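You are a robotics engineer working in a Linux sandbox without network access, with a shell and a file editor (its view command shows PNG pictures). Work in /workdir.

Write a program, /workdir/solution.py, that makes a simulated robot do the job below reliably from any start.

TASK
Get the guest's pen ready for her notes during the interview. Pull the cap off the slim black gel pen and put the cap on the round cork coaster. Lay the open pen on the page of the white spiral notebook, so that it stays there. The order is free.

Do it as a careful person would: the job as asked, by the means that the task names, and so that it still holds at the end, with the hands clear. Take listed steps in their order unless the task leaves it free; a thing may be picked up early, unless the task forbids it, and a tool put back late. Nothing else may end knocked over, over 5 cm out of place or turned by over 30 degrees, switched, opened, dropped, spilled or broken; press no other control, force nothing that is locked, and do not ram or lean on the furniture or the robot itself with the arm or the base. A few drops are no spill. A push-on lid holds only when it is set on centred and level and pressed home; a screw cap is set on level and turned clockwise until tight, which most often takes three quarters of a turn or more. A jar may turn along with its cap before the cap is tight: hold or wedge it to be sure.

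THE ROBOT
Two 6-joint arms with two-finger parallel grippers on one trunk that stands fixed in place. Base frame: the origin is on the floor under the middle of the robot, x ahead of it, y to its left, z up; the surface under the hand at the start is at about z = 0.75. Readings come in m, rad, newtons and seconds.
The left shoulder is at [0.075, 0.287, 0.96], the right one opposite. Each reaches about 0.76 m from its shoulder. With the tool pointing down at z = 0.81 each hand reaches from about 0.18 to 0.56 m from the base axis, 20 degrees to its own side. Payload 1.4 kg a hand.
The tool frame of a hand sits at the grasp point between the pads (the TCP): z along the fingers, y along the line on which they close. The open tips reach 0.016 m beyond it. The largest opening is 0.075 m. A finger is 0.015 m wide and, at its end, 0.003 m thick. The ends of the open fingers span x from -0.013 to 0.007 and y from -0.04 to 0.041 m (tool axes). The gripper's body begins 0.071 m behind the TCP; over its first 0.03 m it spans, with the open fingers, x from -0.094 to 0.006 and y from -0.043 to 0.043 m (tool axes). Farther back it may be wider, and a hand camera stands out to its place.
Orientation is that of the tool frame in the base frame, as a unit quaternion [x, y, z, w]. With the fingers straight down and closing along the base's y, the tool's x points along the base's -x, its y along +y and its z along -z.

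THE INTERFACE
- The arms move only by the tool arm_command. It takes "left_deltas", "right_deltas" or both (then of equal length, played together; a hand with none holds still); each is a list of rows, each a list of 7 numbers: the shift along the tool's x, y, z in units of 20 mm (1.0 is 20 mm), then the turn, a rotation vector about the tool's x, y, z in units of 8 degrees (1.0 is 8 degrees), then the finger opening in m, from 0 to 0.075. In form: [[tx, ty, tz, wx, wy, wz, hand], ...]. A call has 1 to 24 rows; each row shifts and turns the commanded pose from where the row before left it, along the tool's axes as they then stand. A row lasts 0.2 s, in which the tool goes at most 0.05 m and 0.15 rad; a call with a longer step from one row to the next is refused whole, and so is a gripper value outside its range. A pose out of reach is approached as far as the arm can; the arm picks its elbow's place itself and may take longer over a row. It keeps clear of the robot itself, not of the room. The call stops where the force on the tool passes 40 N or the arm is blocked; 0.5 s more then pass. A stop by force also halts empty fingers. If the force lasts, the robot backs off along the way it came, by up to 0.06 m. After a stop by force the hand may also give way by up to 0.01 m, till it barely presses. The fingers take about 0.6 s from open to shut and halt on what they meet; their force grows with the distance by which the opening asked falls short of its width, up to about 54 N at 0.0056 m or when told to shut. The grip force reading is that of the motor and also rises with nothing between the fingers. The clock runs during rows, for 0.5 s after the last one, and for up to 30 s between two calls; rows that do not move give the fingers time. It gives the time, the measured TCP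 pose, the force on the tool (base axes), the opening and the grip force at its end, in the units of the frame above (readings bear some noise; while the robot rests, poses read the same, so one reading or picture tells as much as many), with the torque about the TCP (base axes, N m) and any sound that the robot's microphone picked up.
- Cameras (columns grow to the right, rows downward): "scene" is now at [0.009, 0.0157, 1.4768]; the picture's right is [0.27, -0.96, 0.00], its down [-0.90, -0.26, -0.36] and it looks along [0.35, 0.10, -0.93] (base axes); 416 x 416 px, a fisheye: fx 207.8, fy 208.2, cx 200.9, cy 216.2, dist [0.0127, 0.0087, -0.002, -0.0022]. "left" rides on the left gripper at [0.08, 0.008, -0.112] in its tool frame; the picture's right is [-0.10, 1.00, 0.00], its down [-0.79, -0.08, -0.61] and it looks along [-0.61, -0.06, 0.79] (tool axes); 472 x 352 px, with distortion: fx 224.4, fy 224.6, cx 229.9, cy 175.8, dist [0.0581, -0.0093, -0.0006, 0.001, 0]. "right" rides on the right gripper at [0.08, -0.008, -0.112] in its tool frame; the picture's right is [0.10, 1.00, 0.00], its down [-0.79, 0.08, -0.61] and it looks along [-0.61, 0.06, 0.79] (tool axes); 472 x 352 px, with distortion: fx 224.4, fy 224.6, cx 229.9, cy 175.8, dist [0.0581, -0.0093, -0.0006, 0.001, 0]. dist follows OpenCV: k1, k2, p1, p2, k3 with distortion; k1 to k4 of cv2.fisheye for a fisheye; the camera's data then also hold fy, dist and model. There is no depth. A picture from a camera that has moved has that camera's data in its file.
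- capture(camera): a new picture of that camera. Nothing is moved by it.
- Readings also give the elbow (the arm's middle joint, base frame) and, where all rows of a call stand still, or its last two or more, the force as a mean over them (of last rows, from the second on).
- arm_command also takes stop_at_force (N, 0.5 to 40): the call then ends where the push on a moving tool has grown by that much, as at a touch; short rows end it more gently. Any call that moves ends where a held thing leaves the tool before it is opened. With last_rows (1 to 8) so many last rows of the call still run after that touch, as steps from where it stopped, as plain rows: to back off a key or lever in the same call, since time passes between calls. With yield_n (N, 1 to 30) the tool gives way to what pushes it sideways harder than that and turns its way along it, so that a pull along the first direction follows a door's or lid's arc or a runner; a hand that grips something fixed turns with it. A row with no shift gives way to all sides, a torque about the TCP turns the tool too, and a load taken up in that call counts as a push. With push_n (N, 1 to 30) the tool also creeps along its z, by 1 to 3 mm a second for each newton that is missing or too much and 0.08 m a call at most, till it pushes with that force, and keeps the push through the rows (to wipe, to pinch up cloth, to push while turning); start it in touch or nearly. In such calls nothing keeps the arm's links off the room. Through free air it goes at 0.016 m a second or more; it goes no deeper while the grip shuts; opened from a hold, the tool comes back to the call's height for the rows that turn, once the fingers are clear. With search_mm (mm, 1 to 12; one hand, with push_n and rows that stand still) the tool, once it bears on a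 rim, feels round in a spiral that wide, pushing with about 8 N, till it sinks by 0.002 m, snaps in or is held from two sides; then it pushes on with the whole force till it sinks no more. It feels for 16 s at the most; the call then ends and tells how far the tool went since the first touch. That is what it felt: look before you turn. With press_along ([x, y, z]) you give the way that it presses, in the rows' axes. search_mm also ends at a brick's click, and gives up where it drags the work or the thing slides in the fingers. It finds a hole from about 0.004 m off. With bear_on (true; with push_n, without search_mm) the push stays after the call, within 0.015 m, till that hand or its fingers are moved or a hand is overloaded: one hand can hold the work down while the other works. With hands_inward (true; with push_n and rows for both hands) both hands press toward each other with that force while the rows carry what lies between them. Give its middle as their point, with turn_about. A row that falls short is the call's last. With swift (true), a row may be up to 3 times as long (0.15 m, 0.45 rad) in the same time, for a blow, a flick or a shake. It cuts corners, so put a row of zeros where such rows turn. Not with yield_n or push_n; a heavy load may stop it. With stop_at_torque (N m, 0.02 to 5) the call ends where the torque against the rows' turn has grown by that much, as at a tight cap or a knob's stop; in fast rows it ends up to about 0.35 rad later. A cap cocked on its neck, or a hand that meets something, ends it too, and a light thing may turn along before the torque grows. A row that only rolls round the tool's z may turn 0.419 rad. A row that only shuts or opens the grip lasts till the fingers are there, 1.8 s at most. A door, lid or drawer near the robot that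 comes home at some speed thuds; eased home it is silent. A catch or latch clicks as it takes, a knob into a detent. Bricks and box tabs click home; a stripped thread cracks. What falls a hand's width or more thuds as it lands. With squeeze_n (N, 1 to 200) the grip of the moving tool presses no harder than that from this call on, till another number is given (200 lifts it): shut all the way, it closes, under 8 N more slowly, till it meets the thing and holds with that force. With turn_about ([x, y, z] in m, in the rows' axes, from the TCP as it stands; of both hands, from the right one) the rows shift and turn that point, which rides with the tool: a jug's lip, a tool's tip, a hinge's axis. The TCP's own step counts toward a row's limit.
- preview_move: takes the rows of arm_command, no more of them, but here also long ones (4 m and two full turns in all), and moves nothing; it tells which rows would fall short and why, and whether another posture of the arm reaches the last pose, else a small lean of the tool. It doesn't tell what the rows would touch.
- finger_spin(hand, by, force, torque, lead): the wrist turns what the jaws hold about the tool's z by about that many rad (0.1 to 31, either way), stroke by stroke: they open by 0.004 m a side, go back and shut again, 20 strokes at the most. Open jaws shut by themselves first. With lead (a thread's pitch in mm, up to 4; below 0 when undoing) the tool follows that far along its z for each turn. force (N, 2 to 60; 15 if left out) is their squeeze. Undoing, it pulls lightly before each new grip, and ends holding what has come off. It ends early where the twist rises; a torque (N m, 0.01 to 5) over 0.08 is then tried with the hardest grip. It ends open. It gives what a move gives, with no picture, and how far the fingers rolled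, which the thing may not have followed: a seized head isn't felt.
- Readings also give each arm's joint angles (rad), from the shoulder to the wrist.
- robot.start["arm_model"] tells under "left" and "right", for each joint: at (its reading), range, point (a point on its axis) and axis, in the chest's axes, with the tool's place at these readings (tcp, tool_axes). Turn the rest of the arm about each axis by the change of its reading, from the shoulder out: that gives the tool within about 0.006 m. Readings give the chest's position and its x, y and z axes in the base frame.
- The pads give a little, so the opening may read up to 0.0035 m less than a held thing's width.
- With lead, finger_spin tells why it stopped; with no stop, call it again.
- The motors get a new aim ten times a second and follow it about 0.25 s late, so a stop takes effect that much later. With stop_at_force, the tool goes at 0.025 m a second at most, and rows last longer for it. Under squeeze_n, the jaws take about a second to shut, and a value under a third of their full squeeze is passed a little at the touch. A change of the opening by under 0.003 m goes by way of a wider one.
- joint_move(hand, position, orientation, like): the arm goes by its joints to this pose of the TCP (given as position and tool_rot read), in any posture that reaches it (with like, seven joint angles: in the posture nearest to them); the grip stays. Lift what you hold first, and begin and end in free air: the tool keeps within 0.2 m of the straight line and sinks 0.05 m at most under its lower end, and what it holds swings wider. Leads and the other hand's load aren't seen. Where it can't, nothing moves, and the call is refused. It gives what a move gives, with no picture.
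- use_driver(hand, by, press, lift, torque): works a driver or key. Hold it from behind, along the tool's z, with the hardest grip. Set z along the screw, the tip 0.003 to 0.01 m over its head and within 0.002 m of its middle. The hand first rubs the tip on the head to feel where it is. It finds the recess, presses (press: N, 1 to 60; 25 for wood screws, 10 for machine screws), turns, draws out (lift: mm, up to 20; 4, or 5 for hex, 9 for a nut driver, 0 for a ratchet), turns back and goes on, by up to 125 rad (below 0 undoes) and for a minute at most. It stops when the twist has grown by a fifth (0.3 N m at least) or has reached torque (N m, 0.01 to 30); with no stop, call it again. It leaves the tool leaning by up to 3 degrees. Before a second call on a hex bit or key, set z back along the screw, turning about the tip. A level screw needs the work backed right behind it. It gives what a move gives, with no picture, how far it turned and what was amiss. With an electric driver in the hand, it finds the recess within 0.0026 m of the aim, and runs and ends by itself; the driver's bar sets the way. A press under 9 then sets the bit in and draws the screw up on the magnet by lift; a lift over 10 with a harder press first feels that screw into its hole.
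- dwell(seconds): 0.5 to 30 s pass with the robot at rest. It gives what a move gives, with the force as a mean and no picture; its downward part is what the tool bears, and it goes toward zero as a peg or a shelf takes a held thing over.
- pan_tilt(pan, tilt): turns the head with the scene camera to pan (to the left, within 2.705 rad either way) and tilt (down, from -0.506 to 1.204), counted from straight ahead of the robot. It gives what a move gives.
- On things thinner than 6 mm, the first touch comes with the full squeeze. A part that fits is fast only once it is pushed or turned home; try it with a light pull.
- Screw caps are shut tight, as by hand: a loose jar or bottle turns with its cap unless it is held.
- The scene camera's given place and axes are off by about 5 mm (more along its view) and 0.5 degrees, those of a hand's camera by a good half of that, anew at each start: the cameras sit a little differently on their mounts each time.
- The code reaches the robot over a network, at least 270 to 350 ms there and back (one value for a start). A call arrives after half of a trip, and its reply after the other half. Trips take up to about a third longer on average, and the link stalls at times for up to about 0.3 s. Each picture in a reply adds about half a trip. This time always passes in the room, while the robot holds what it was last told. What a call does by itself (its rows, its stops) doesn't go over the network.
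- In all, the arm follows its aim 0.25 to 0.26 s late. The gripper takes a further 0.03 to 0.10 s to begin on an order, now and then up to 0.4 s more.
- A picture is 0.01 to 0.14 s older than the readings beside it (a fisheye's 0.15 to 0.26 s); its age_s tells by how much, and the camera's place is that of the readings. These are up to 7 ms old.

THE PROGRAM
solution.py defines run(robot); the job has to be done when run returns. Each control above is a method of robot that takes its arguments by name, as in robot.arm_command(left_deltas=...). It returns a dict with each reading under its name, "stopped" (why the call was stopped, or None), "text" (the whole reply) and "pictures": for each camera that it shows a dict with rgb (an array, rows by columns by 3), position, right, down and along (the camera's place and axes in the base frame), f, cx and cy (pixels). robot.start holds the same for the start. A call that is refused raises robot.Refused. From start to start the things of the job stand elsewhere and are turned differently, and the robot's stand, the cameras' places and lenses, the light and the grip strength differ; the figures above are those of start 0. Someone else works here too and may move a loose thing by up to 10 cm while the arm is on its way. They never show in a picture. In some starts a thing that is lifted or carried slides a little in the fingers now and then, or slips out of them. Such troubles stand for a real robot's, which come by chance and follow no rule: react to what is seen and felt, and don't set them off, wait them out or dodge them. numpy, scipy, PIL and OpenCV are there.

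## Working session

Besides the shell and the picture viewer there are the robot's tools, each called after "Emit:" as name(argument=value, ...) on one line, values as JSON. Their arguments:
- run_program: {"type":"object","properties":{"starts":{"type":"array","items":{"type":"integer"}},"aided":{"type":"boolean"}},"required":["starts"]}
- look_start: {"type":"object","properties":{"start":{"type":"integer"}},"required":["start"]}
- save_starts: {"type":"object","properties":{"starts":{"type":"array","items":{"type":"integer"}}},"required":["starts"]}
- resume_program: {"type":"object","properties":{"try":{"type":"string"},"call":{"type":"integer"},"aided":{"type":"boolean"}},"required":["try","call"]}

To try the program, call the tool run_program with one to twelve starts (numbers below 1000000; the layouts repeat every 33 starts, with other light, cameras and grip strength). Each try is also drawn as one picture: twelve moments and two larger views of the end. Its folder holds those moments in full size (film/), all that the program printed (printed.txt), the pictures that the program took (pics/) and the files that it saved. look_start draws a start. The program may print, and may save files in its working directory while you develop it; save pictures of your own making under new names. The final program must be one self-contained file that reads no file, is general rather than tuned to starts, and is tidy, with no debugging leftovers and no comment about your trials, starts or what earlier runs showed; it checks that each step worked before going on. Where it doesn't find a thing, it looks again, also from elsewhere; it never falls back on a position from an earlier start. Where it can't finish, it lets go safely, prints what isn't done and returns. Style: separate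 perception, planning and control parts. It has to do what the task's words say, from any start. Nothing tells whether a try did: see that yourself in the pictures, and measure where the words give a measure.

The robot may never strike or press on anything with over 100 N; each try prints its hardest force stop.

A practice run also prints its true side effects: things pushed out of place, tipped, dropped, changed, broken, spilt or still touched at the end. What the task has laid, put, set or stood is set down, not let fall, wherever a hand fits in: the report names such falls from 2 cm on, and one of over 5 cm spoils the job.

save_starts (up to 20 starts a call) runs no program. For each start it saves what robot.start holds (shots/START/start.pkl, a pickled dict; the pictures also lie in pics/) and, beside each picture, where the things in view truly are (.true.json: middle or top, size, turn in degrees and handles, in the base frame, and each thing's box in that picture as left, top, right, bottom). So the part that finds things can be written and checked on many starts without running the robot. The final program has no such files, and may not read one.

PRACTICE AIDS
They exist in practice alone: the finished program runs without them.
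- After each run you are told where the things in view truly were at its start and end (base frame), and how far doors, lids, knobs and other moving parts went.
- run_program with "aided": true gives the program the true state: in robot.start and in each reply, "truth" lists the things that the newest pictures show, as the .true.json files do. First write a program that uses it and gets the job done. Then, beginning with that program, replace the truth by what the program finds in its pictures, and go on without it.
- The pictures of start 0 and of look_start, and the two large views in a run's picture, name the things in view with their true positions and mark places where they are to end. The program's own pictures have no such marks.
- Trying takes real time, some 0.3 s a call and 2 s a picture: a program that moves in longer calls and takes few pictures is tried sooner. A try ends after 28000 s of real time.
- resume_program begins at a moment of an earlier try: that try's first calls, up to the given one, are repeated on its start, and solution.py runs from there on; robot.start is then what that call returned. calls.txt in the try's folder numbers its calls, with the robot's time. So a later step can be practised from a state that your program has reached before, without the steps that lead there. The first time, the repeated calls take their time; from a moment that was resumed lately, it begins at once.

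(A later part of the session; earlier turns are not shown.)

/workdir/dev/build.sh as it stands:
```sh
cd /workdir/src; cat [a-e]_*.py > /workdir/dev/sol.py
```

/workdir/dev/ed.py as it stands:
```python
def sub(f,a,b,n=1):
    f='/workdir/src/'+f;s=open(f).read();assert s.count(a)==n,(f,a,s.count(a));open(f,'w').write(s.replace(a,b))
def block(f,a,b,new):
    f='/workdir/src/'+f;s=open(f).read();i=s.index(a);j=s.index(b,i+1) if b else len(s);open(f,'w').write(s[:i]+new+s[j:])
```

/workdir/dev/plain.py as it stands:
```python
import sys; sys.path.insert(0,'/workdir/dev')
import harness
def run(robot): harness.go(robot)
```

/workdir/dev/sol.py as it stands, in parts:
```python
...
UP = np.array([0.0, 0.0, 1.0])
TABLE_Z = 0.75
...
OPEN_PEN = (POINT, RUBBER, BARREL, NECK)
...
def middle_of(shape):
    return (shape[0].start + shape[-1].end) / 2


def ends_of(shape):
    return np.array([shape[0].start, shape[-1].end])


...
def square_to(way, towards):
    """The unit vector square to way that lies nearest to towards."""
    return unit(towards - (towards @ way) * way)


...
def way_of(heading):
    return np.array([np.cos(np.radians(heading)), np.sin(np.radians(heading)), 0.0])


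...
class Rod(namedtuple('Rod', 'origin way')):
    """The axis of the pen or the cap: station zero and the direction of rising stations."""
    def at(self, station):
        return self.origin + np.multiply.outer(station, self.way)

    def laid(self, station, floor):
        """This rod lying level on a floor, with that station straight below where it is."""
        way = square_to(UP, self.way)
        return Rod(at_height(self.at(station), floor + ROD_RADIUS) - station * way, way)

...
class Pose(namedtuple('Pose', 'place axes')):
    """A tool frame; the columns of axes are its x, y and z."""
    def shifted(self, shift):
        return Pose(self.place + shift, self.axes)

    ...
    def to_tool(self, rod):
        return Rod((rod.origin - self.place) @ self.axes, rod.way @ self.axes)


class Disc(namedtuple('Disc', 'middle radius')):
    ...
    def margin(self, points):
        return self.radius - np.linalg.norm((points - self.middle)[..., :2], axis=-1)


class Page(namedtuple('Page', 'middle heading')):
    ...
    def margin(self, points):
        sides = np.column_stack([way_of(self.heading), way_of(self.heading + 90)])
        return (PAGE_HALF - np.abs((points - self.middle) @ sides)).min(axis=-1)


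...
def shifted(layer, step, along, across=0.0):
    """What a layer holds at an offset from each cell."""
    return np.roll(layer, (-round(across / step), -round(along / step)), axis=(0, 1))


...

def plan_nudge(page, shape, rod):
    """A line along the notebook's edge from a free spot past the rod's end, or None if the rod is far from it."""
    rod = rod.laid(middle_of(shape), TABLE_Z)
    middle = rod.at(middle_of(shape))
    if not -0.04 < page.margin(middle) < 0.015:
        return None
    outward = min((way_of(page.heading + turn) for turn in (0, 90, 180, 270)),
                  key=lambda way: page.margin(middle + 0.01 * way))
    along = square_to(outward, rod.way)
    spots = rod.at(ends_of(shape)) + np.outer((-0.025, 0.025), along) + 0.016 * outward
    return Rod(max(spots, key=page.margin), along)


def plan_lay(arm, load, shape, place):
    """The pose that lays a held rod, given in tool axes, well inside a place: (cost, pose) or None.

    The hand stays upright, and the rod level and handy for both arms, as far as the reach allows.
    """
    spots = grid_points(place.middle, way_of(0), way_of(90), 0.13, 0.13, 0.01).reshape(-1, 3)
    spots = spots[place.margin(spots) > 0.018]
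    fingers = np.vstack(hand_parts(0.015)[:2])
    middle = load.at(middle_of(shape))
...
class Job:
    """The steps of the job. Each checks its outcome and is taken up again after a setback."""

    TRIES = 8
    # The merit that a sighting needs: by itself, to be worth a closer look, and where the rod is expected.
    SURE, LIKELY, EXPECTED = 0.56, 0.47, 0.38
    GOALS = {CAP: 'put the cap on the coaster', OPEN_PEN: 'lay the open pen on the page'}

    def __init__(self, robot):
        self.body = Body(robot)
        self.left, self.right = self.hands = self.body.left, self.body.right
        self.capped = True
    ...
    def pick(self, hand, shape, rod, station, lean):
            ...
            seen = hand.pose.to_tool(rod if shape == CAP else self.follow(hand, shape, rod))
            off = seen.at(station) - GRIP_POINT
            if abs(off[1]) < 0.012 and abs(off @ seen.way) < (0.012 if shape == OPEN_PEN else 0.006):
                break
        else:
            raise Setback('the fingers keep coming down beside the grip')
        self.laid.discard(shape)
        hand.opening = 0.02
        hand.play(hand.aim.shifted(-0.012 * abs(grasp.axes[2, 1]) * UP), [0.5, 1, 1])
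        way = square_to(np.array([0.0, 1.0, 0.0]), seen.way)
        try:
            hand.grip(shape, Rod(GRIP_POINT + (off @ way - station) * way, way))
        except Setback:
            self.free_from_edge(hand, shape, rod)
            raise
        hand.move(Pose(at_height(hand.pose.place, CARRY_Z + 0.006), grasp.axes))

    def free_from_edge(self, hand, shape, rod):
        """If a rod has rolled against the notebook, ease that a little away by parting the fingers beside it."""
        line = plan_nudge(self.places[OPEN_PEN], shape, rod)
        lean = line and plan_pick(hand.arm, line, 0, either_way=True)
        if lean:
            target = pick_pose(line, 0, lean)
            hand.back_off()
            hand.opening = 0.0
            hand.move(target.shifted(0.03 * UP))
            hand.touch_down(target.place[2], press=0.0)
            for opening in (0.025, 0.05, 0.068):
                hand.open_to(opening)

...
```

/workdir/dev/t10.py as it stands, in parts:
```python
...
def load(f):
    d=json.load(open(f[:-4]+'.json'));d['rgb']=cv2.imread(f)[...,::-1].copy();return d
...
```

View /workdir/m2.png

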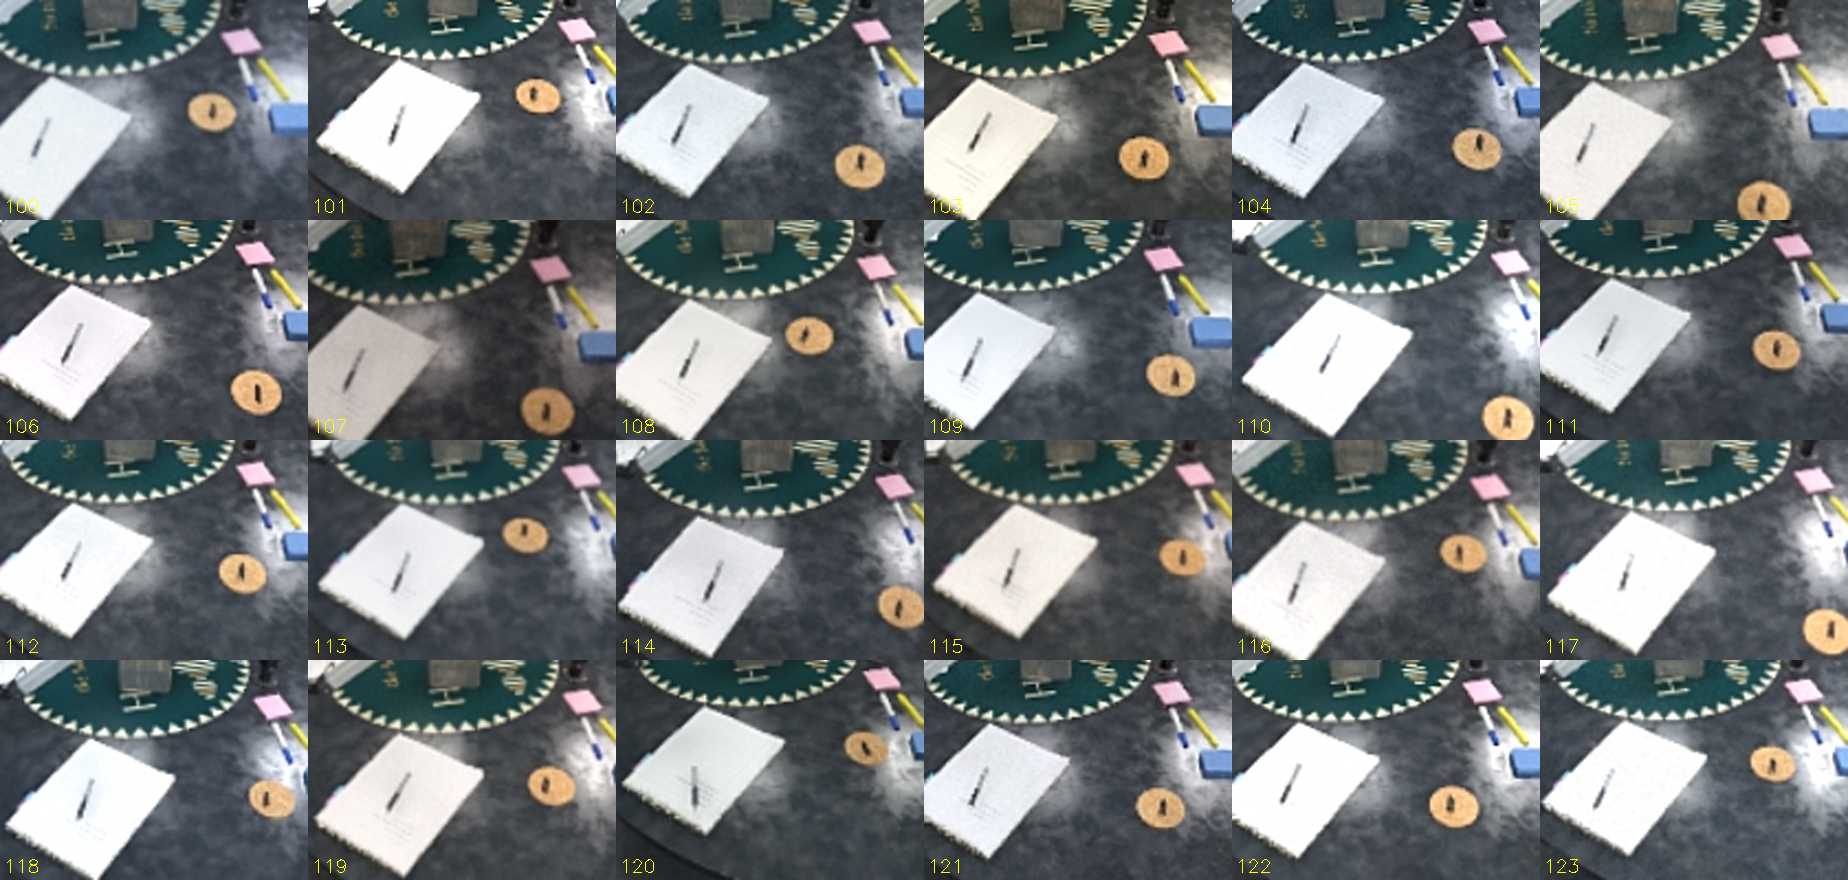

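View /workdir/m.png

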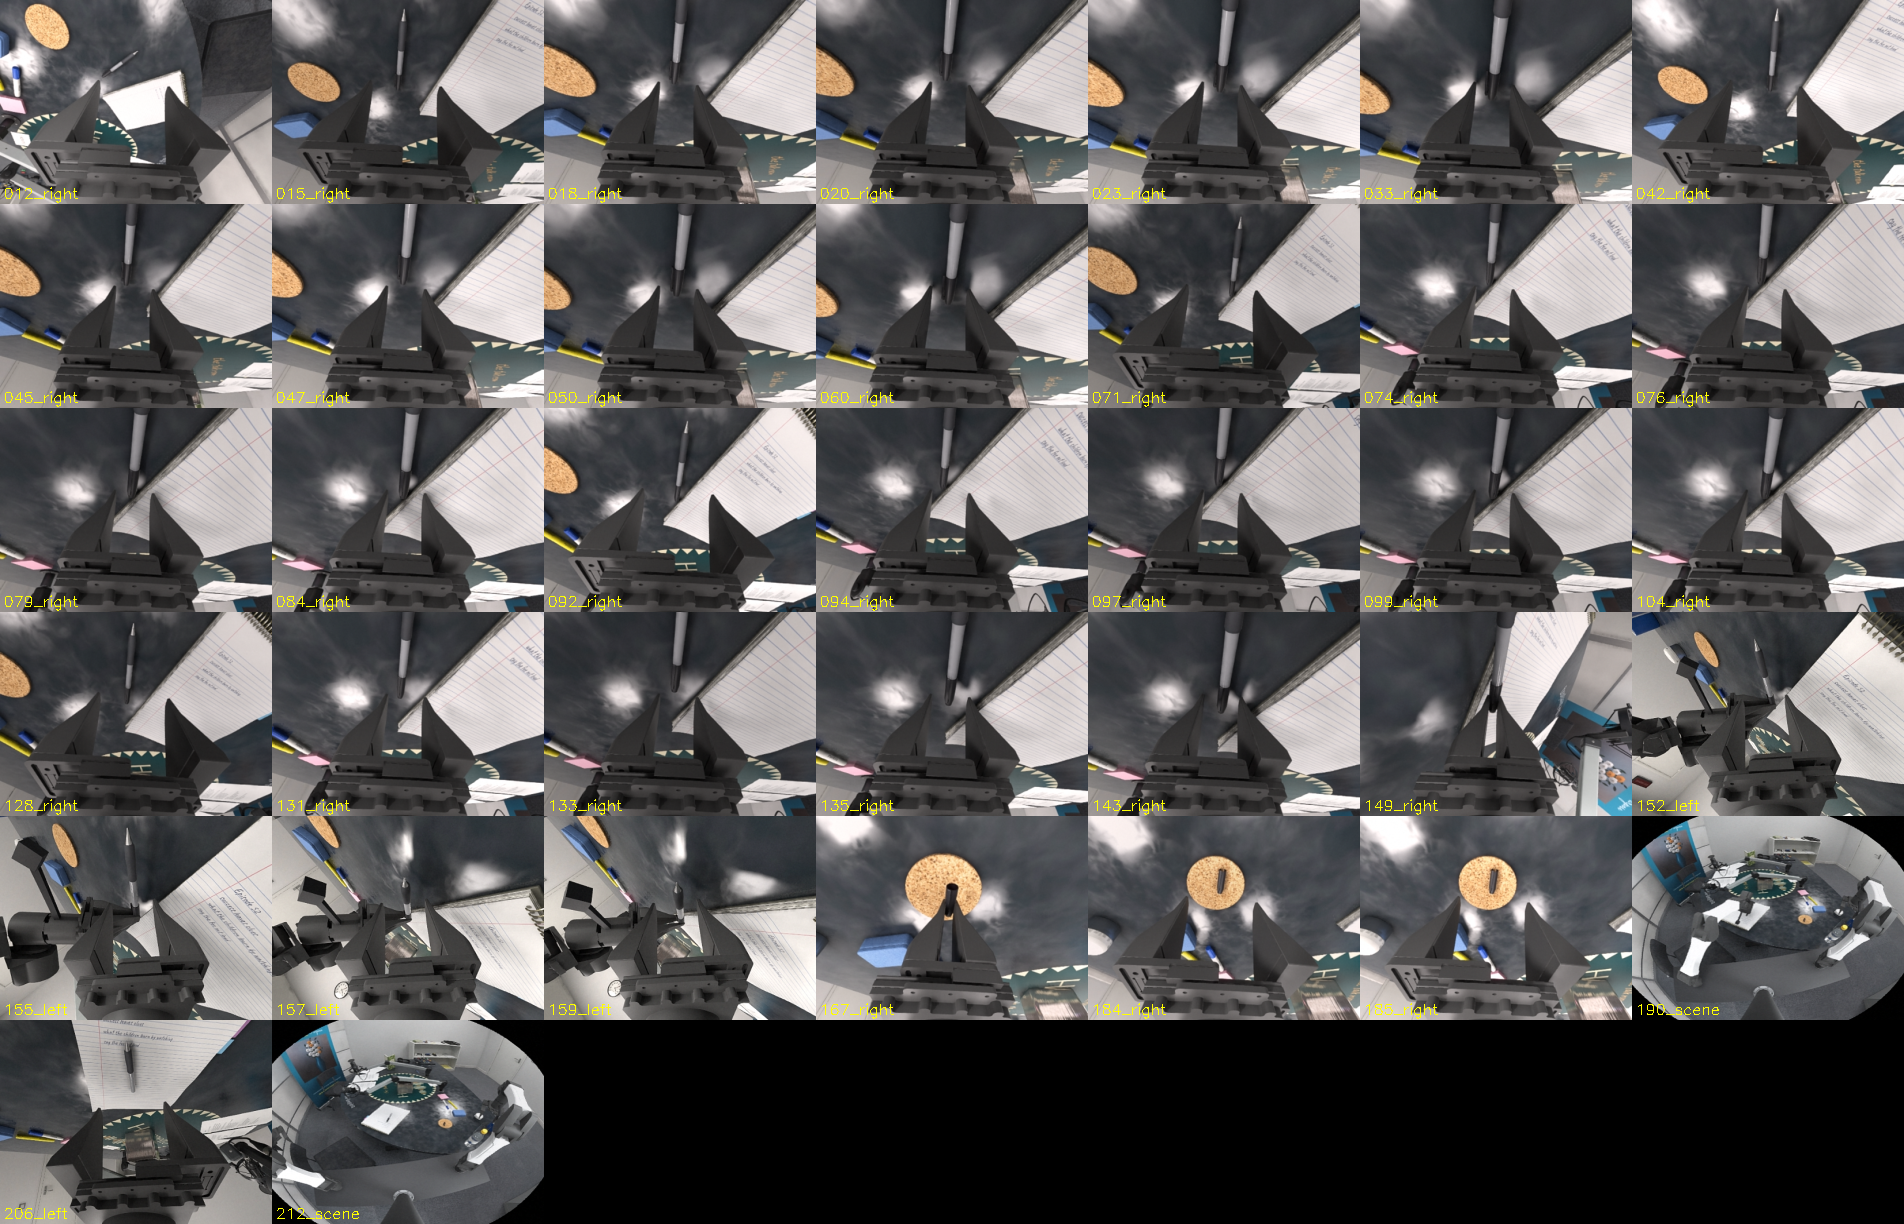

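```bash
cd /workdir/dev && python - <<'E'
from ed import *
block('c_plan.py',"def plan_nudge(","def plan_lay(",'''def plan_nudge(page, shape, rod, station):
    """A line along the notebook's edge from a free spot past the rod's end, or None if the station is clear of it."""
    rod = rod.laid(station, TABLE_Z)
    if not -0.04 < page.margin(rod.at(station)) < 0.02:
        return None
    outward = min((way_of(page.heading + turn) for turn in (0, 90, 180, 270)),
                  key=lambda way: page.margin(rod.at(middle_of(shape)) + 0.01 * way))
    along = square_to(outward, rod.way)
    spots = rod.at(ends_of(shape)) + np.outer((-0.025, 0.025), along) + 0.016 * outward
    return Rod(max(spots, key=page.margin), along)


''')
sub('e_job.py',"self.free_from_edge(hand, shape, rod)","self.free_from_edge(hand, shape, rod, station)")
sub('e_job.py',"def free_from_edge(self, hand, shape, rod):","def free_from_edge(self, hand, shape, rod, station):")
sub('e_job.py',"plan_nudge(self.places[OPEN_PEN], shape, rod)","plan_nudge(self.places[OPEN_PEN], shape, rod, station)")
sub('e_job.py',"TRIES = 8","TRIES = 12")
E
sh build.sh; awk 'length>120' sol.py; python -c "import sol"; cd ..; python - <<'E'
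import glob,cv2,numpy as np
rows=[]
for s in (117,118):
    fs=[f for f in sorted(glob.glob(f'/workdir/runs/017_start{s}/pics/*.png')) if int(f.split('/')[-1][:3])>25][:16];ims=[]
    for f in fs:
        im=cv2.resize(cv2.imread(f),(236,176),interpolation=cv2.INTER_AREA);cv2.putText(im,f'{s} '+f.split('/')[-1][:-4],(3,170),0,.5,(0,255,255),1);ims.append(im)
    rows+=[np.hstack(ims[:8]),np.hstack(ims[8:])]
cv2.imwrite('/workdir/m.png',np.vstack(rows))
E
```

```text
(no output)
```

View /workdir/m.png

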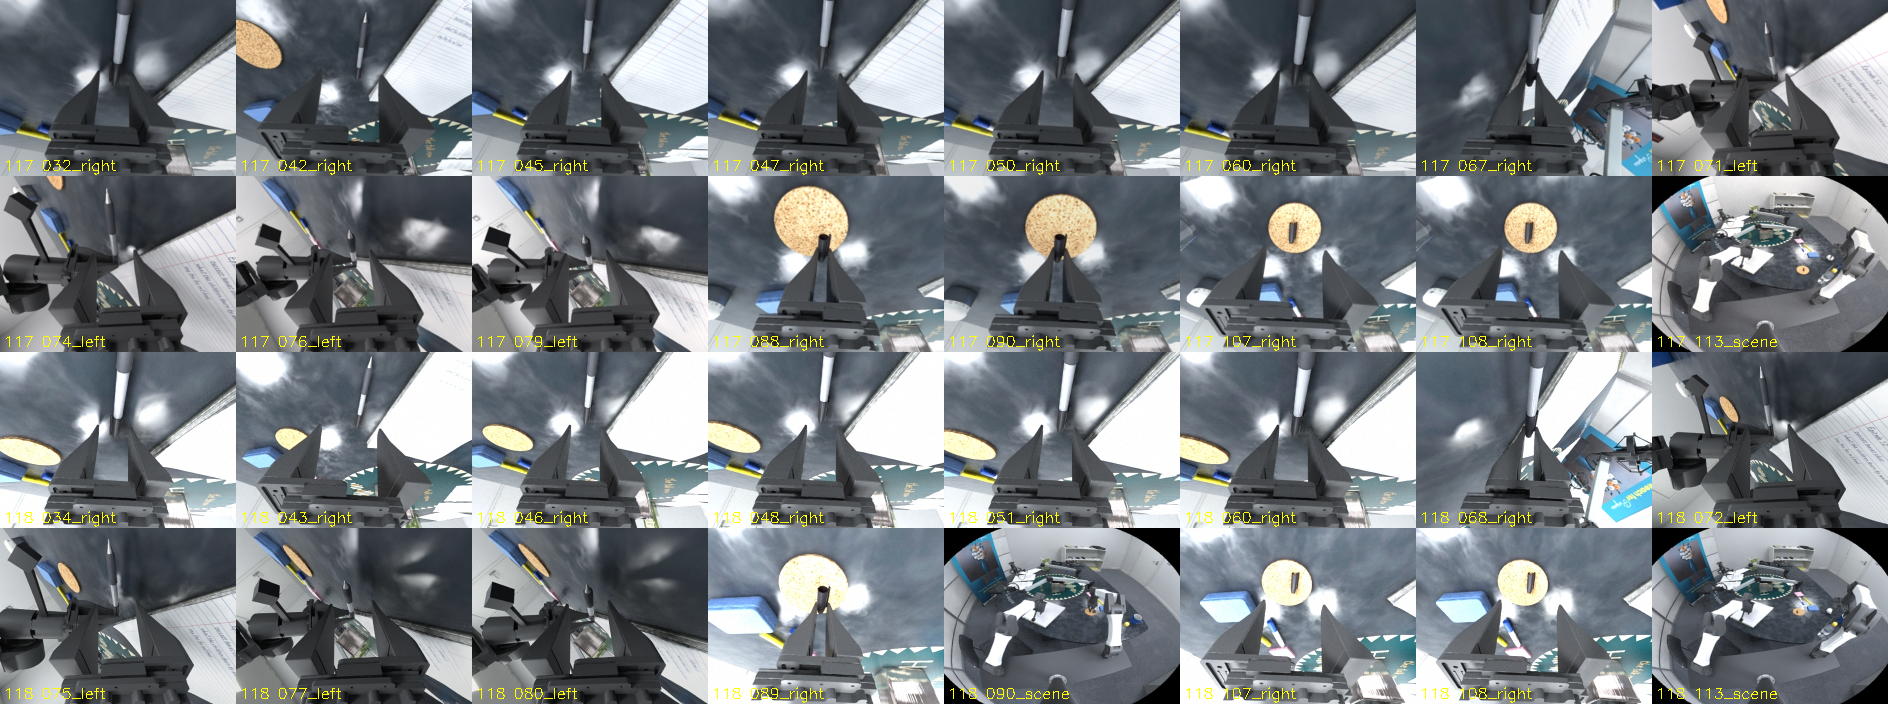

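```bash
cd /workdir/dev && cat > t14.py <<'E'
from lib import *
import sol as S
for d in sorted(glob.glob('/workdir/runs/0*')):
    try: L=pickle.load(open(d+'/log.pkl','rb'))
    except Exception: continue
    if not isinstance(L,list) or not L or not isinstance(L[0],dict) or 'n' not in L[0]: continue
    for i,e in enumerate(L):
        if 'pic' in e or not e['tag'].endswith('fetch_by_cap/pick/grip/open_to') or 'right_deltas' not in e['kw']: continue
        r=e['r']
        if not .005<r['right_finger_gap']<.018: continue
        pe=[x for x in L[:i] if 'pic' in x][-1];P=S.Pose(np.array(pe['r']['right_position']),Rot.from_quat(pe['r']['right_tool_rot']).as_matrix())
        v=pe['found'][0][3];rod=P.to_tool(S.Rod(**v['rod']))
        nx=[x for x in L[i+1:i+4] if 'pic' not in x][:2]
        inj=any(row[6]>.01 for x in nx for row in x['kw'].get('right_deltas',[]) if x['tag'].endswith(('pick/move','hold_up/move')))
        lost=[x['tag'].split('/')[-2] for x in nx if x['r']['right_finger_gap']<.005]
        hu=[x for x in L[i+1:i+5] if 'pic' in x and 'hold_up' in x['tag']]
        h=''
        if hu:
            x=hu[0];P2=S.Pose(np.array(x['r']['right_position']),Rot.from_quat(x['r']['right_tool_rot']).as_matrix());h=np.round(1000*P2.to_tool(S.Rod(**x['found'][0][3]['rod'])).at(.13))
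        print(d[14:17],d.split('start')[-1],'g%.1f F%.0f Fz%.0f'%(1000*r['right_finger_gap'],r['right_finger_force'],r['right_wrist_force'][2]),'dz%.1f'%(1000*(r['right_position'][2]-P.place[2])),np.round(1000*rod.at(.13)),h,'inj' if inj else ' '.join(lost).upper())
E
python t14.py | awk '{printf "%s%s", $0, (NR%2?" | ":"\n")}'
```

```text
010 12 g12.7 F53 Fz4 dz-1.7 [ 3. -2. 14.] [ 2.  4. 12.]  | 010 19 g12.5 F56 Fz4 dz-0.1 [ 1. -3.  8.] [1. 3. 5.] 
010 23 g12.6 F53 Fz5 dz-1.7 [ 2. -2. 12.]  HOLD_UP | 010 23 g12.4 F53 Fz3 dz-1.6 [ 4. -3. 11.] [ 2. -0.  9.] 
010 26 g12.5 F54 Fz4 dz-2.0 [ 2. -0. 12.] [-0. -1.  9.]  | 010 7 g12.5 F52 Fz5 dz-1.7 [ 3. -2. 16.]  PICK
010 7 g9.9 F52 Fz4 dz-1.9 [ 6. -4. 14.]  PICK | 010 7 g9.9 F52 Fz3 dz-1.9 [ 1. -1. 16.] [-1. -4. 15.] 
010 8 g13.1 F61 Fz2 dz-0.8 [2. 0. 9.] [1. 1. 6.]  | 011 10 g12.6 F54 Fz3 dz-2.4 [ 6. -3. 12.] [ 3.  3. 11.] 
011 13 g12.5 F55 Fz2 dz-1.2 [ 3. -2. 12.] [ 1. -1. 10.]  | 011 14 g12.5 F51 Fz2 dz-1.4 [ 4. -1. 11.] [2. 4. 7.] 
011 15 g13.0 F57 Fz3 dz-0.3 [0. 0. 8.] [ 0. -0.  5.]  | 011 16 g12.4 F51 Fz2 dz-2.1 [ 2. -1. 11.] [-1.  2.  9.] 
011 18 g12.9 F55 Fz2 dz-0.2 [0. 1. 7.] [-0.  2.  6.]  | 011 20 g12.9 F52 Fz4 dz-0.7 [ 2. -2. 12.] [ 2.  1. 12.] 
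011 21 g12.4 F60 Fz2 dz-2.3 [ 4.  0. 16.] [ 3. 28. -4.]  | 011 29 g11.9 F56 Fz2 dz-2.1 [ 6. -7. 17.] [ 7. -1. 15.] 
011 9 g13.0 F51 Fz4 dz-0.7 [ 1. -0.  9.] [-0. -0.  6.]  | 012 22 g12.6 F50 Fz3 dz-1.2 [ 5. -2. 12.] [3. 3. 9.] 
012 24 g12.6 F58 Fz1 dz-0.1 [ 2.  0. 14.] [ 3. -1. 12.]  | 012 25 g12.5 F59 Fz3 dz-1.5 [ 1. -0.  8.] [-1.  0.  7.] 
012 27 g12.5 F60 Fz3 dz-1.5 [ 2.  1. 12.]  inj | 012 27 g9.4 F60 Fz3 dz-1.5 [ 1.  0. 12.] [ 1. -2. 10.] 
012 30 g9.7 F56 Fz2 dz-0.9 [-0.  1. 15.] [-2. -2. 19.]  | 012 30 g9.7 F56 Fz4 dz-0.7 [ 1. -1. 12.] [ 0. -1. 26.] 
012 31 g13.0 F58 Fz3 dz-0.3 [ 3. -0. 15.] [ 2.  1. 11.]  | 012 32 g12.5 F54 Fz5 dz-1.1 [ 4.  0. 17.]  PICK
012 32 g9.7 F54 Fz3 dz-1.6 [ 6. -2. 15.] [ 7.  0. 25.]  | 013 24 g12.6 F58 Fz4 dz-0.8 [ 4. -2. 14.] [ 2. -1. 13.] 
013 25 g12.5 F59 Fz4 dz-1.7 [2. 1. 9.] [0. 0. 7.]  | 013 32 g12.5 F54 Fz4 dz-1.3 [ 3.  1. 17.] [ 3.  1. 14.] 
013 33 g12.4 F54 Fz3 dz-1.5 [ 4.  2. 19.] [ 4. -3. 17.]  | 013 34 g13.1 F55 Fz5 dz0.1 [-0.  2.  9.] [-1.  5. 13.] 
013 36 g12.6 F59 Fz4 dz-1.5 [ 2. -2.  9.] [0. 1. 6.]  | 014 32 g12.5 F55 Fz4 dz-1.5 [ 4. -1. 16.] [ 2.  2. 13.] 
014 33 g12.4 F54 Fz4 dz-1.9 [ 4. -1. 19.] [ 5. -0. 15.]  | 014 35 g12.6 F58 Fz3 dz-0.5 [ 1.  1. 11.] [ 0.  3. 10.] 
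014 37 g12.7 F55 Fz4 dz-0.7 [ 5. -2. 10.]  inj | 014 37 g12.7 F55 Fz4 dz-0.5 [ 1.  1. 10.] [ 5.  2. 11.] 
014 38 g12.2 F59 Fz2 dz-1.7 [ 5. -2. 12.] [ 4.  1. 11.]  | 014 39 g12.5 F54 Fz4 dz-0.1 [ 3.  3. 17.] [ 3.  3. 15.] 
014 39 g12.2 F54 Fz4 dz-0.5 [ 5. -3. 16.] [ 5. -1. 14.]  | 016 2 g12.7 F58 Fz3 dz-0.4 [ 5. -3. 10.] [4. 3. 8.] 
016 3 g12.6 F59 Fz4 dz-1.2 [ 3. -2. 12.] [ 1.  2. 11.]  | 016 32 g12.5 F54 Fz4 dz-1.4 [ 3. -0. 16.]  PICK
016 32 g12.5 F54 Fz4 dz0.0 [ 4. -0. 13.]  HOLD_UP | 016 32 g12.5 F54 Fz4 dz-0.2 [-0.  2. 14.] [ 3. -1. 12.] 
016 35 g12.8 F58 Fz3 dz-0.2 [ 1.  0. 11.] [ 3.  3. 12.]  | 016 4 g12.7 F55 Fz5 dz-0.6 [-2.  4. 12.] [-4.  2. 10.] 
016 6 g12.5 F54 Fz4 dz-0.1 [ 3.  0. 15.] [ 2.  1. 14.]  | 016 7 g12.5 F52 Fz2 dz-1.7 [ 4. -4. 15.] [ 3. -2. 14.] 
```

```bash
cd /workdir && cmp solution.py dev/sol_v2.py && echo "solution.py = v2" ; diff dev/sol_v2.py dev/sol.py; cp dev/sol.py dev/sol_v3.py; cd dev && python - <<'E'
from ed import *
sub('e_job.py',"hand.aim.shifted(-0.012 * abs(grasp.axes[2, 1]) * UP)","hand.aim.shifted(-(0.003 + 0.012 * abs(grasp.axes[2, 1])) * UP)")
E
sh build.sh; cp plain.py ../solution.py
```

```text
solution.py = v2
609,613c609,612
< def plan_nudge(page, shape, rod):
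<     """A line along the notebook's edge from a free spot past the rod's end, or None if the rod is far from it."""
<     rod = rod.laid(middle_of(shape), TABLE_Z)
<     middle = rod.at(middle_of(shape))
<     if not -0.04 < page.margin(middle) < 0.015:
---
> def plan_nudge(page, shape, rod, station):
>     """A line along the notebook's edge from a free spot past the rod's end, or None if the station is clear of it."""
>     rod = rod.laid(station, TABLE_Z)
>     if not -0.04 < page.margin(rod.at(station)) < 0.02:
616c615
<                   key=lambda way: page.margin(middle + 0.01 * way))
---
>                   key=lambda way: page.margin(rod.at(middle_of(shape)) + 0.01 * way))
906c905
<     TRIES = 8
---
>     TRIES = 12
1060c1059
<             self.free_from_edge(hand, shape, rod)
---
>             self.free_from_edge(hand, shape, rod, station)
1064c1063
<     def free_from_edge(self, hand, shape, rod):
---
>     def free_from_edge(self, hand, shape, rod, station):
1066c1065
<         line = plan_nudge(self.places[OPEN_PEN], shape, rod)
---
>         line = plan_nudge(self.places[OPEN_PEN], shape, rod, station)
```

Emit:
run_program(starts=[32,33,7,29], aided=true)

```text
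start 32: the program ran to its end; ended at 220 s after 102 calls; force stops 0; side effects: none; picture: runs/018_start32/film.png
truly, at the start (base frame, m): gel pen middle [0.52, -0.189, 0.755], turned -120.0 degrees; coaster middle [0.649, -0.373, 0.753], turned -177.0 degrees; spiral notebook middle [0.651, -0.023, 0.761], turned 45.0 degrees; lid middle [0.29, -0.48, 0.96], turned 20.0 degrees; water bottle middle [0.29, -0.48, 0.856], turned 20.0 degrees; pen cap middle [0.582, -0.226, 0.756], turned -120.0 degrees
truly, at the end (base frame, m): gel pen middle [0.628, -0.005, 0.768], turned -118.0 degrees; coaster middle [0.65, -0.375, 0.753], turned -177.0 degrees; spiral notebook middle [0.651, -0.023, 0.761], turned 45.0 degrees; lid middle [0.29, -0.48, 0.96], turned 20.0 degrees; water bottle middle [0.29, -0.48, 0.856], turned 20.0 degrees; tall glass middle [0.36, -0.58, 0.825], turned 0.0 degrees; mug middle [0.37, -0.74, 0.797], turned -160.0 degrees; dial middle [0.52, -0.67, 0.798], turned to 0.0 degrees (shut 0.0, open 355.0); kitchen timer middle [0.52, -0.67, 0.767], turned 10.0 degrees; sponge middle [0.6, -0.54, 0.766]
truly, parts that move: dial turns from 0 (shut) to 355 (open) degrees: 0 at the start, 0 to 0 on the way, 0 at the end; guest boom forearm turns from 0 (shut) to 45 (open) degrees: -0 at the start, -0 to -0 on the way, -0 at the end; guest boom arm turns from 0 (shut) to 45 (open) degrees: -0 at the start, -0 to -0 on the way, -0 at the end; guest shock mount turns from 0 (shut) to 20 (open) degrees: -0 at the start, -0 to -0 on the way, -0 at the end; guest microphone clamp slides from -2 (shut) to 3 (open) mm: -0 at the start, -0 to -0 on the way, -0 at the end; guest pop screen turns from 0 (shut) to 150 (open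) degrees: -0 at the start, -0 to -0 on the way, -0 at the end
Setback: the right hand lost its hold.
Done.
calls 102 t 220 cpu 23

start 33: the program ran to its end; ended at 187 s after 83 calls; force stops 0; side effects: none; picture: runs/018_start33/film.png
truly, at the start (base frame, m): gel pen middle [0.52, -0.089, 0.755], turned -120.0 degrees; coaster middle [0.545, -0.235, 0.753], turned 139.0 degrees; spiral notebook middle [0.651, 0.077, 0.761], turned 45.0 degrees; water bottle middle [0.29, -0.38, 0.856], turned 20.0 degrees; pen cap middle [0.582, -0.126, 0.756], turned -120.0 degrees; tall glass middle [0.36, -0.48, 0.825], turned 0.0 degrees; sponge middle [0.6, -0.44, 0.766]; marker pen cap middle [0.693, -0.385, 0.759], turned 85.0 degrees
truly, at the end (base frame, m): gel pen middle [0.639, 0.071, 0.768], turned -117.0 degrees; coaster middle [0.546, -0.233, 0.753], turned 139.0 degrees; spiral notebook middle [0.651, 0.077, 0.761], turned 45.0 degrees; lid middle [0.29, -0.38, 0.96], turned 20.0 degrees; water bottle middle [0.29, -0.38, 0.856], turned 20.0 degrees; tall glass middle [0.36, -0.48, 0.825], turned 0.0 degrees; mug middle [0.37, -0.64, 0.797], turned -160.0 degrees; dial middle [0.52, -0.57, 0.798], turned to 0.0 degrees (shut 0.0, open 355.0); kitchen timer middle [0.52, -0.57, 0.767], turned 10.0 degrees; sponge middle [0.6, -0.44, 0.766]; pen cap middle [0.547, -0.237, 0.762], turned -119.0 degrees
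truly, parts that move: dial turns from 0 (shut) to 355 (open) degrees: 0 at the start, 0 to 0 on the way, 0 at the end; guest boom forearm turns from 0 (shut) to 45 (open) degrees: -0 at the start, -0 to -0 on the way, -0 at the end; guest boom arm turns from 0 (shut) to 45 (open) degrees: -0 at the start, -0 to -0 on the way, -0 at the end; guest shock mount turns from 0 (shut) to 20 (open) degrees: -0 at the start, -0 to -0 on the way, -0 at the end; guest microphone clamp slides from -2 (shut) to 3 (open) mm: -0 at the start, -0 to -0 on the way, -0 at the end; guest pop screen turns from 0 (shut) to 150 (open) degrees: -0 at the start, -0 to -0 on the way, -0 at the end
Done.
calls 83 t 186 cpu 16

start 7: the program ran to its end; ended at 188 s after 84 calls; force stops 0; side effects: none; picture: runs/018_start7/film.png
truly, at the start (base frame, m): gel pen middle [0.52, -0.139, 0.755], turned -120.0 degrees; coaster middle [0.463, -0.327, 0.753], turned -79.0 degrees; spiral notebook middle [0.651, 0.027, 0.761], turned 45.0 degrees; lid middle [0.29, -0.43, 0.96], turned 20.0 degrees; water bottle middle [0.29, -0.43, 0.856], turned 20.0 degrees; tall glass middle [0.36, -0.53, 0.825], turned 0.0 degrees; mug middle [0.37, -0.69, 0.797], turned -160.0 degrees; dial middle [0.52, -0.62, 0.798], turned to 0.0 degrees (shut 0.0, open 355.0); kitchen timer middle [0.52, -0.62, 0.767], turned 10.0 degrees; sponge middle [0.6, -0.49, 0.766]; pen cap middle [0.582, -0.176, 0.756], turned -120.0 degrees
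truly, at the end (base frame, m): gel pen middle [0.641, 0.017, 0.768], turned -117.0 degrees; coaster middle [0.467, -0.326, 0.753], turned -79.0 degrees; spiral notebook middle [0.651, 0.027, 0.761], turned 45.0 degrees; lid middle [0.29, -0.43, 0.96], turned 20.0 degrees; water bottle middle [0.29, -0.43, 0.856], turned 20.0 degrees; tall glass middle [0.36, -0.53, 0.825], turned 0.0 degrees; mug middle [0.37, -0.69, 0.797], turned -160.0 degrees; dial middle [0.52, -0.62, 0.798], turned to 0.0 degrees (shut 0.0, open 355.0); pen cap middle [0.474, -0.337, 0.762], turned -114.0 degrees; kitchen timer middle [0.52, -0.62, 0.767], turned 10.0 degrees; sponge middle [0.6, -0.49, 0.766]
truly, parts that move: dial turns from 0 (shut) to 355 (open) degrees: 0 at the start, 0 to 0 on the way, 0 at the end; guest boom forearm turns from 0 (shut) to 45 (open) degrees: -0 at the start, -0 to -0 on the way, -0 at the end; guest boom arm turns from 0 (shut) to 45 (open) degrees: -0 at the start, -0 to -0 on the way, -0 at the end; guest shock mount turns from 0 (shut) to 20 (open) degrees: -0 at the start, -0 to -0 on the way, -0 at the end; guest microphone clamp slides from -2 (shut) to 3 (open) mm: -0 at the start, -0 to -0 on the way, -0 at the end; guest pop screen turns from 0 (shut) to 150 (open) degrees: -0 at the start, -0 to -0 on the way, -0 at the end
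Done.
calls 84 t 187 cpu 17

start 29: the program crashed; ended at 660 s after 279 calls; force stops 0; side effects: none; picture: runs/018_start29/film.png
truly, at the start (base frame, m): gel pen middle [0.57, -0.089, 0.755], turned -120.0 degrees; coaster middle [0.685, -0.212, 0.753], turned -81.0 degrees; spiral notebook middle [0.701, 0.077, 0.761], turned 45.0 degrees; water bottle middle [0.34, -0.38, 0.856], turned 20.0 degrees; pen cap middle [0.632, -0.126, 0.756], turned -120.0 degrees; sponge middle [0.65, -0.44, 0.766]
truly, at the end (base frame, m): gel pen middle [0.656, 0.017, 0.768], turned 97.0 degrees; coaster middle [0.689, -0.212, 0.753], turned -81.0 degrees; spiral notebook middle [0.701, 0.077, 0.761], turned 45.0 degrees; lid middle [0.34, -0.38, 0.96], turned 20.0 degrees; water bottle middle [0.34, -0.38, 0.856], turned 20.0 degrees
truly, parts that move: dial turns from 0 (shut) to 355 (open) degrees: 0 at the start, 0 to 0 on the way, 0 at the end; guest boom arm turns from 0 (shut) to 45 (open) degrees: -0 at the start, -0 to -0 on the way, -0 at the end; guest boom forearm turns from 0 (shut) to 45 (open) degrees: -0 at the start, -0 to -0 on the way, -0 at the end; guest shock mount turns from 0 (shut) to 20 (open) degrees: -0 at the start, -0 to -0 on the way, -0 at the end; guest microphone clamp slides from -2 (shut) to 3 (open) mm: -0 at the start, -0 to -0 on the way, -0 at the end; guest pop screen turns from 0 (shut) to 150 (open) degrees: -0 at the start, -0 to -0 on the way, -0 at the end
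  mv(h,t,*a,**k);x.log[-1]['target']=(h.side,t.place,t.axes,h.sag.copy())
    ~~^^^^^^^^^^^^
  File "/workdir/dev/sol.py", line 824, in move
    self.move(Pose(*(value[0] for value in between(self.pose, target, [0.5]))))
    ~~~~~~~~~^^^^^^^^^^^^^^^^^^^^^^^^^^^^^^^^^^^^^^^^^^^^^^^^^^^^^^^^^^^^^^^^^^
  File "/workdir/dev/harness.py", line 38, in move
    mv(h,t,*a,**k);x.log[-1]['target']=(h.side,t.place,t.axes,h.sag.copy())
    ~~^^^^^^^^^^^^
  File "/workdir/dev/sol.py", line 824, in move
    self.move(Pose(*(value[0] for value in between(self.pose, target, [0.5]))))
    ~~~~~~~~~^^^^^^^^^^^^^^^^^^^^^^^^^^^^^^^^^^^^^^^^^^^^^^^^^^^^^^^^^^^^^^^^^^
  File "/workdir/dev/harness.py", line 38, in move
    mv(h,t,*a,**k);x.log[-1]['target']=(h.side,t.place,t.axes,h.sag.copy())
    ~~^^^^^^^^^^^^
  File "/workdir/dev/sol.py", line 824, in move
    self.move(Pose(*(value[0] for value in between(self.pose, target, [0.5]))))
    ~~~~~~~~~^^^^^^^^^^^^^^^^^^^^^^^^^^^^^^^^^^^^^^^^^^^^^^^^^^^^^^^^^^^^^^^^^^
  File "/workdir/dev/harness.py", line 38, in move
    mv(h,t,*a,**k);x.log[-1]['target']=(h.side,t.place,t.axes,h.sag.copy())
    ~~^^^^^^^^^^^^
  File "/workdir/dev/sol.py", line 824, in move
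    self.move(Pose(*(value[0] for value in between(self.pose, target, [0.5]))))
    ~~~~~~~~~^^^^^^^^^^^^^^^^^^^^^^^^^^^^^^^^^^^^^^^^^^^^^^^^^^^^^^^^^^^^^^^^^^
  File "/workdir/dev/harness.py", line 38, in move
    mv(h,t,*a,**k);x.log[-1]['target']=(h.side,t.place,t.axes,h.sag.copy())
    ~~^^^^^^^^^^^^
  File "/workdir/dev/sol.py", line 815, in move
    path, _ = self.arm.inverse(*between(self.pose, target, np.linspace(0, 1, 6)), self.joints)
                                ~~~~~~~^^^^^^^^^^^^^^^^^^^^^^^^^^^^^^^^^^^^^^^^^
  File "/workdir/dev/sol.py", line 708, in between
    turn = Rotation.from_matrix(start.axes.T @ end.axes).as_rotvec()
           ~~~~~~~~~~~~~~~~~~~~^^^^^^^^^^^^^^^^^^^^^^^^^
  File "scipy/spatial/transform/_rotation.pyx", line 1140, in scipy.spatial.transform._rotation.Rotation.from_matrix
    t, result_t = _commonType(a)
                  ~~~~~~~~~~~^^^
    if isComplexType(type_):
       ~~~~~~~~~~~~~^^^^^^^
RecursionError: maximum recursion depth exceeded
```

```bash
cd /workdir && cp dev/sol_v3.py solution.py && cd dev && python t14.py | awk '$2==32||$2==33||$2==7||$2==29' | sort -k2,2n -k1,1
```

```text
010 7 g12.5 F52 Fz5 dz-1.7 [ 3. -2. 16.]  PICK
010 7 g9.9 F52 Fz3 dz-1.9 [ 1. -1. 16.] [-1. -4. 15.] 
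010 7 g9.9 F52 Fz4 dz-1.9 [ 6. -4. 14.]  PICK
016 7 g12.5 F52 Fz2 dz-1.7 [ 4. -4. 15.] [ 3. -2. 14.] 
018 7 g12.5 F53 Fz4 dz-2.0 [ 6. -5. 15.] [ 4. -2. 12.] 
011 29 g11.9 F56 Fz2 dz-2.1 [ 6. -7. 17.] [ 7. -1. 15.] 
018 29 g12.2 F56 Fz3 dz-3.5 [ 4. -4. 18.] [ 3. -1. 15.] 
012 32 g12.5 F54 Fz5 dz-1.1 [ 4.  0. 17.]  PICK
012 32 g9.7 F54 Fz3 dz-1.6 [ 6. -2. 15.] [ 7.  0. 25.] 
013 32 g12.5 F54 Fz4 dz-1.3 [ 3.  1. 17.] [ 3.  1. 14.] 
014 32 g12.5 F55 Fz4 dz-1.5 [ 4. -1. 16.] [ 2.  2. 13.] 
016 32 g12.5 F54 Fz4 dz-0.2 [-0.  2. 14.] [ 3. -1. 12.] 
016 32 g12.5 F54 Fz4 dz-1.4 [ 3. -0. 16.]  PICK
016 32 g12.5 F54 Fz4 dz0.0 [ 4. -0. 13.]  HOLD_UP
018 32 g12.5 F54 Fz5 dz-1.5 [ 3. -0. 16.] [ 1.  1. 15.] 
018 32 g12.5 F54 Fz5 dz-1.7 [ 4. -0. 16.]  PICK
013 33 g12.4 F54 Fz3 dz-1.5 [ 4.  2. 19.] [ 4. -3. 17.] 
014 33 g12.4 F54 Fz4 dz-1.9 [ 4. -1. 19.] [ 5. -0. 15.] 
018 33 g12.4 F54 Fz3 dz-1.5 [ 4.  0. 19.] [ 4.  0. 15.] 
```

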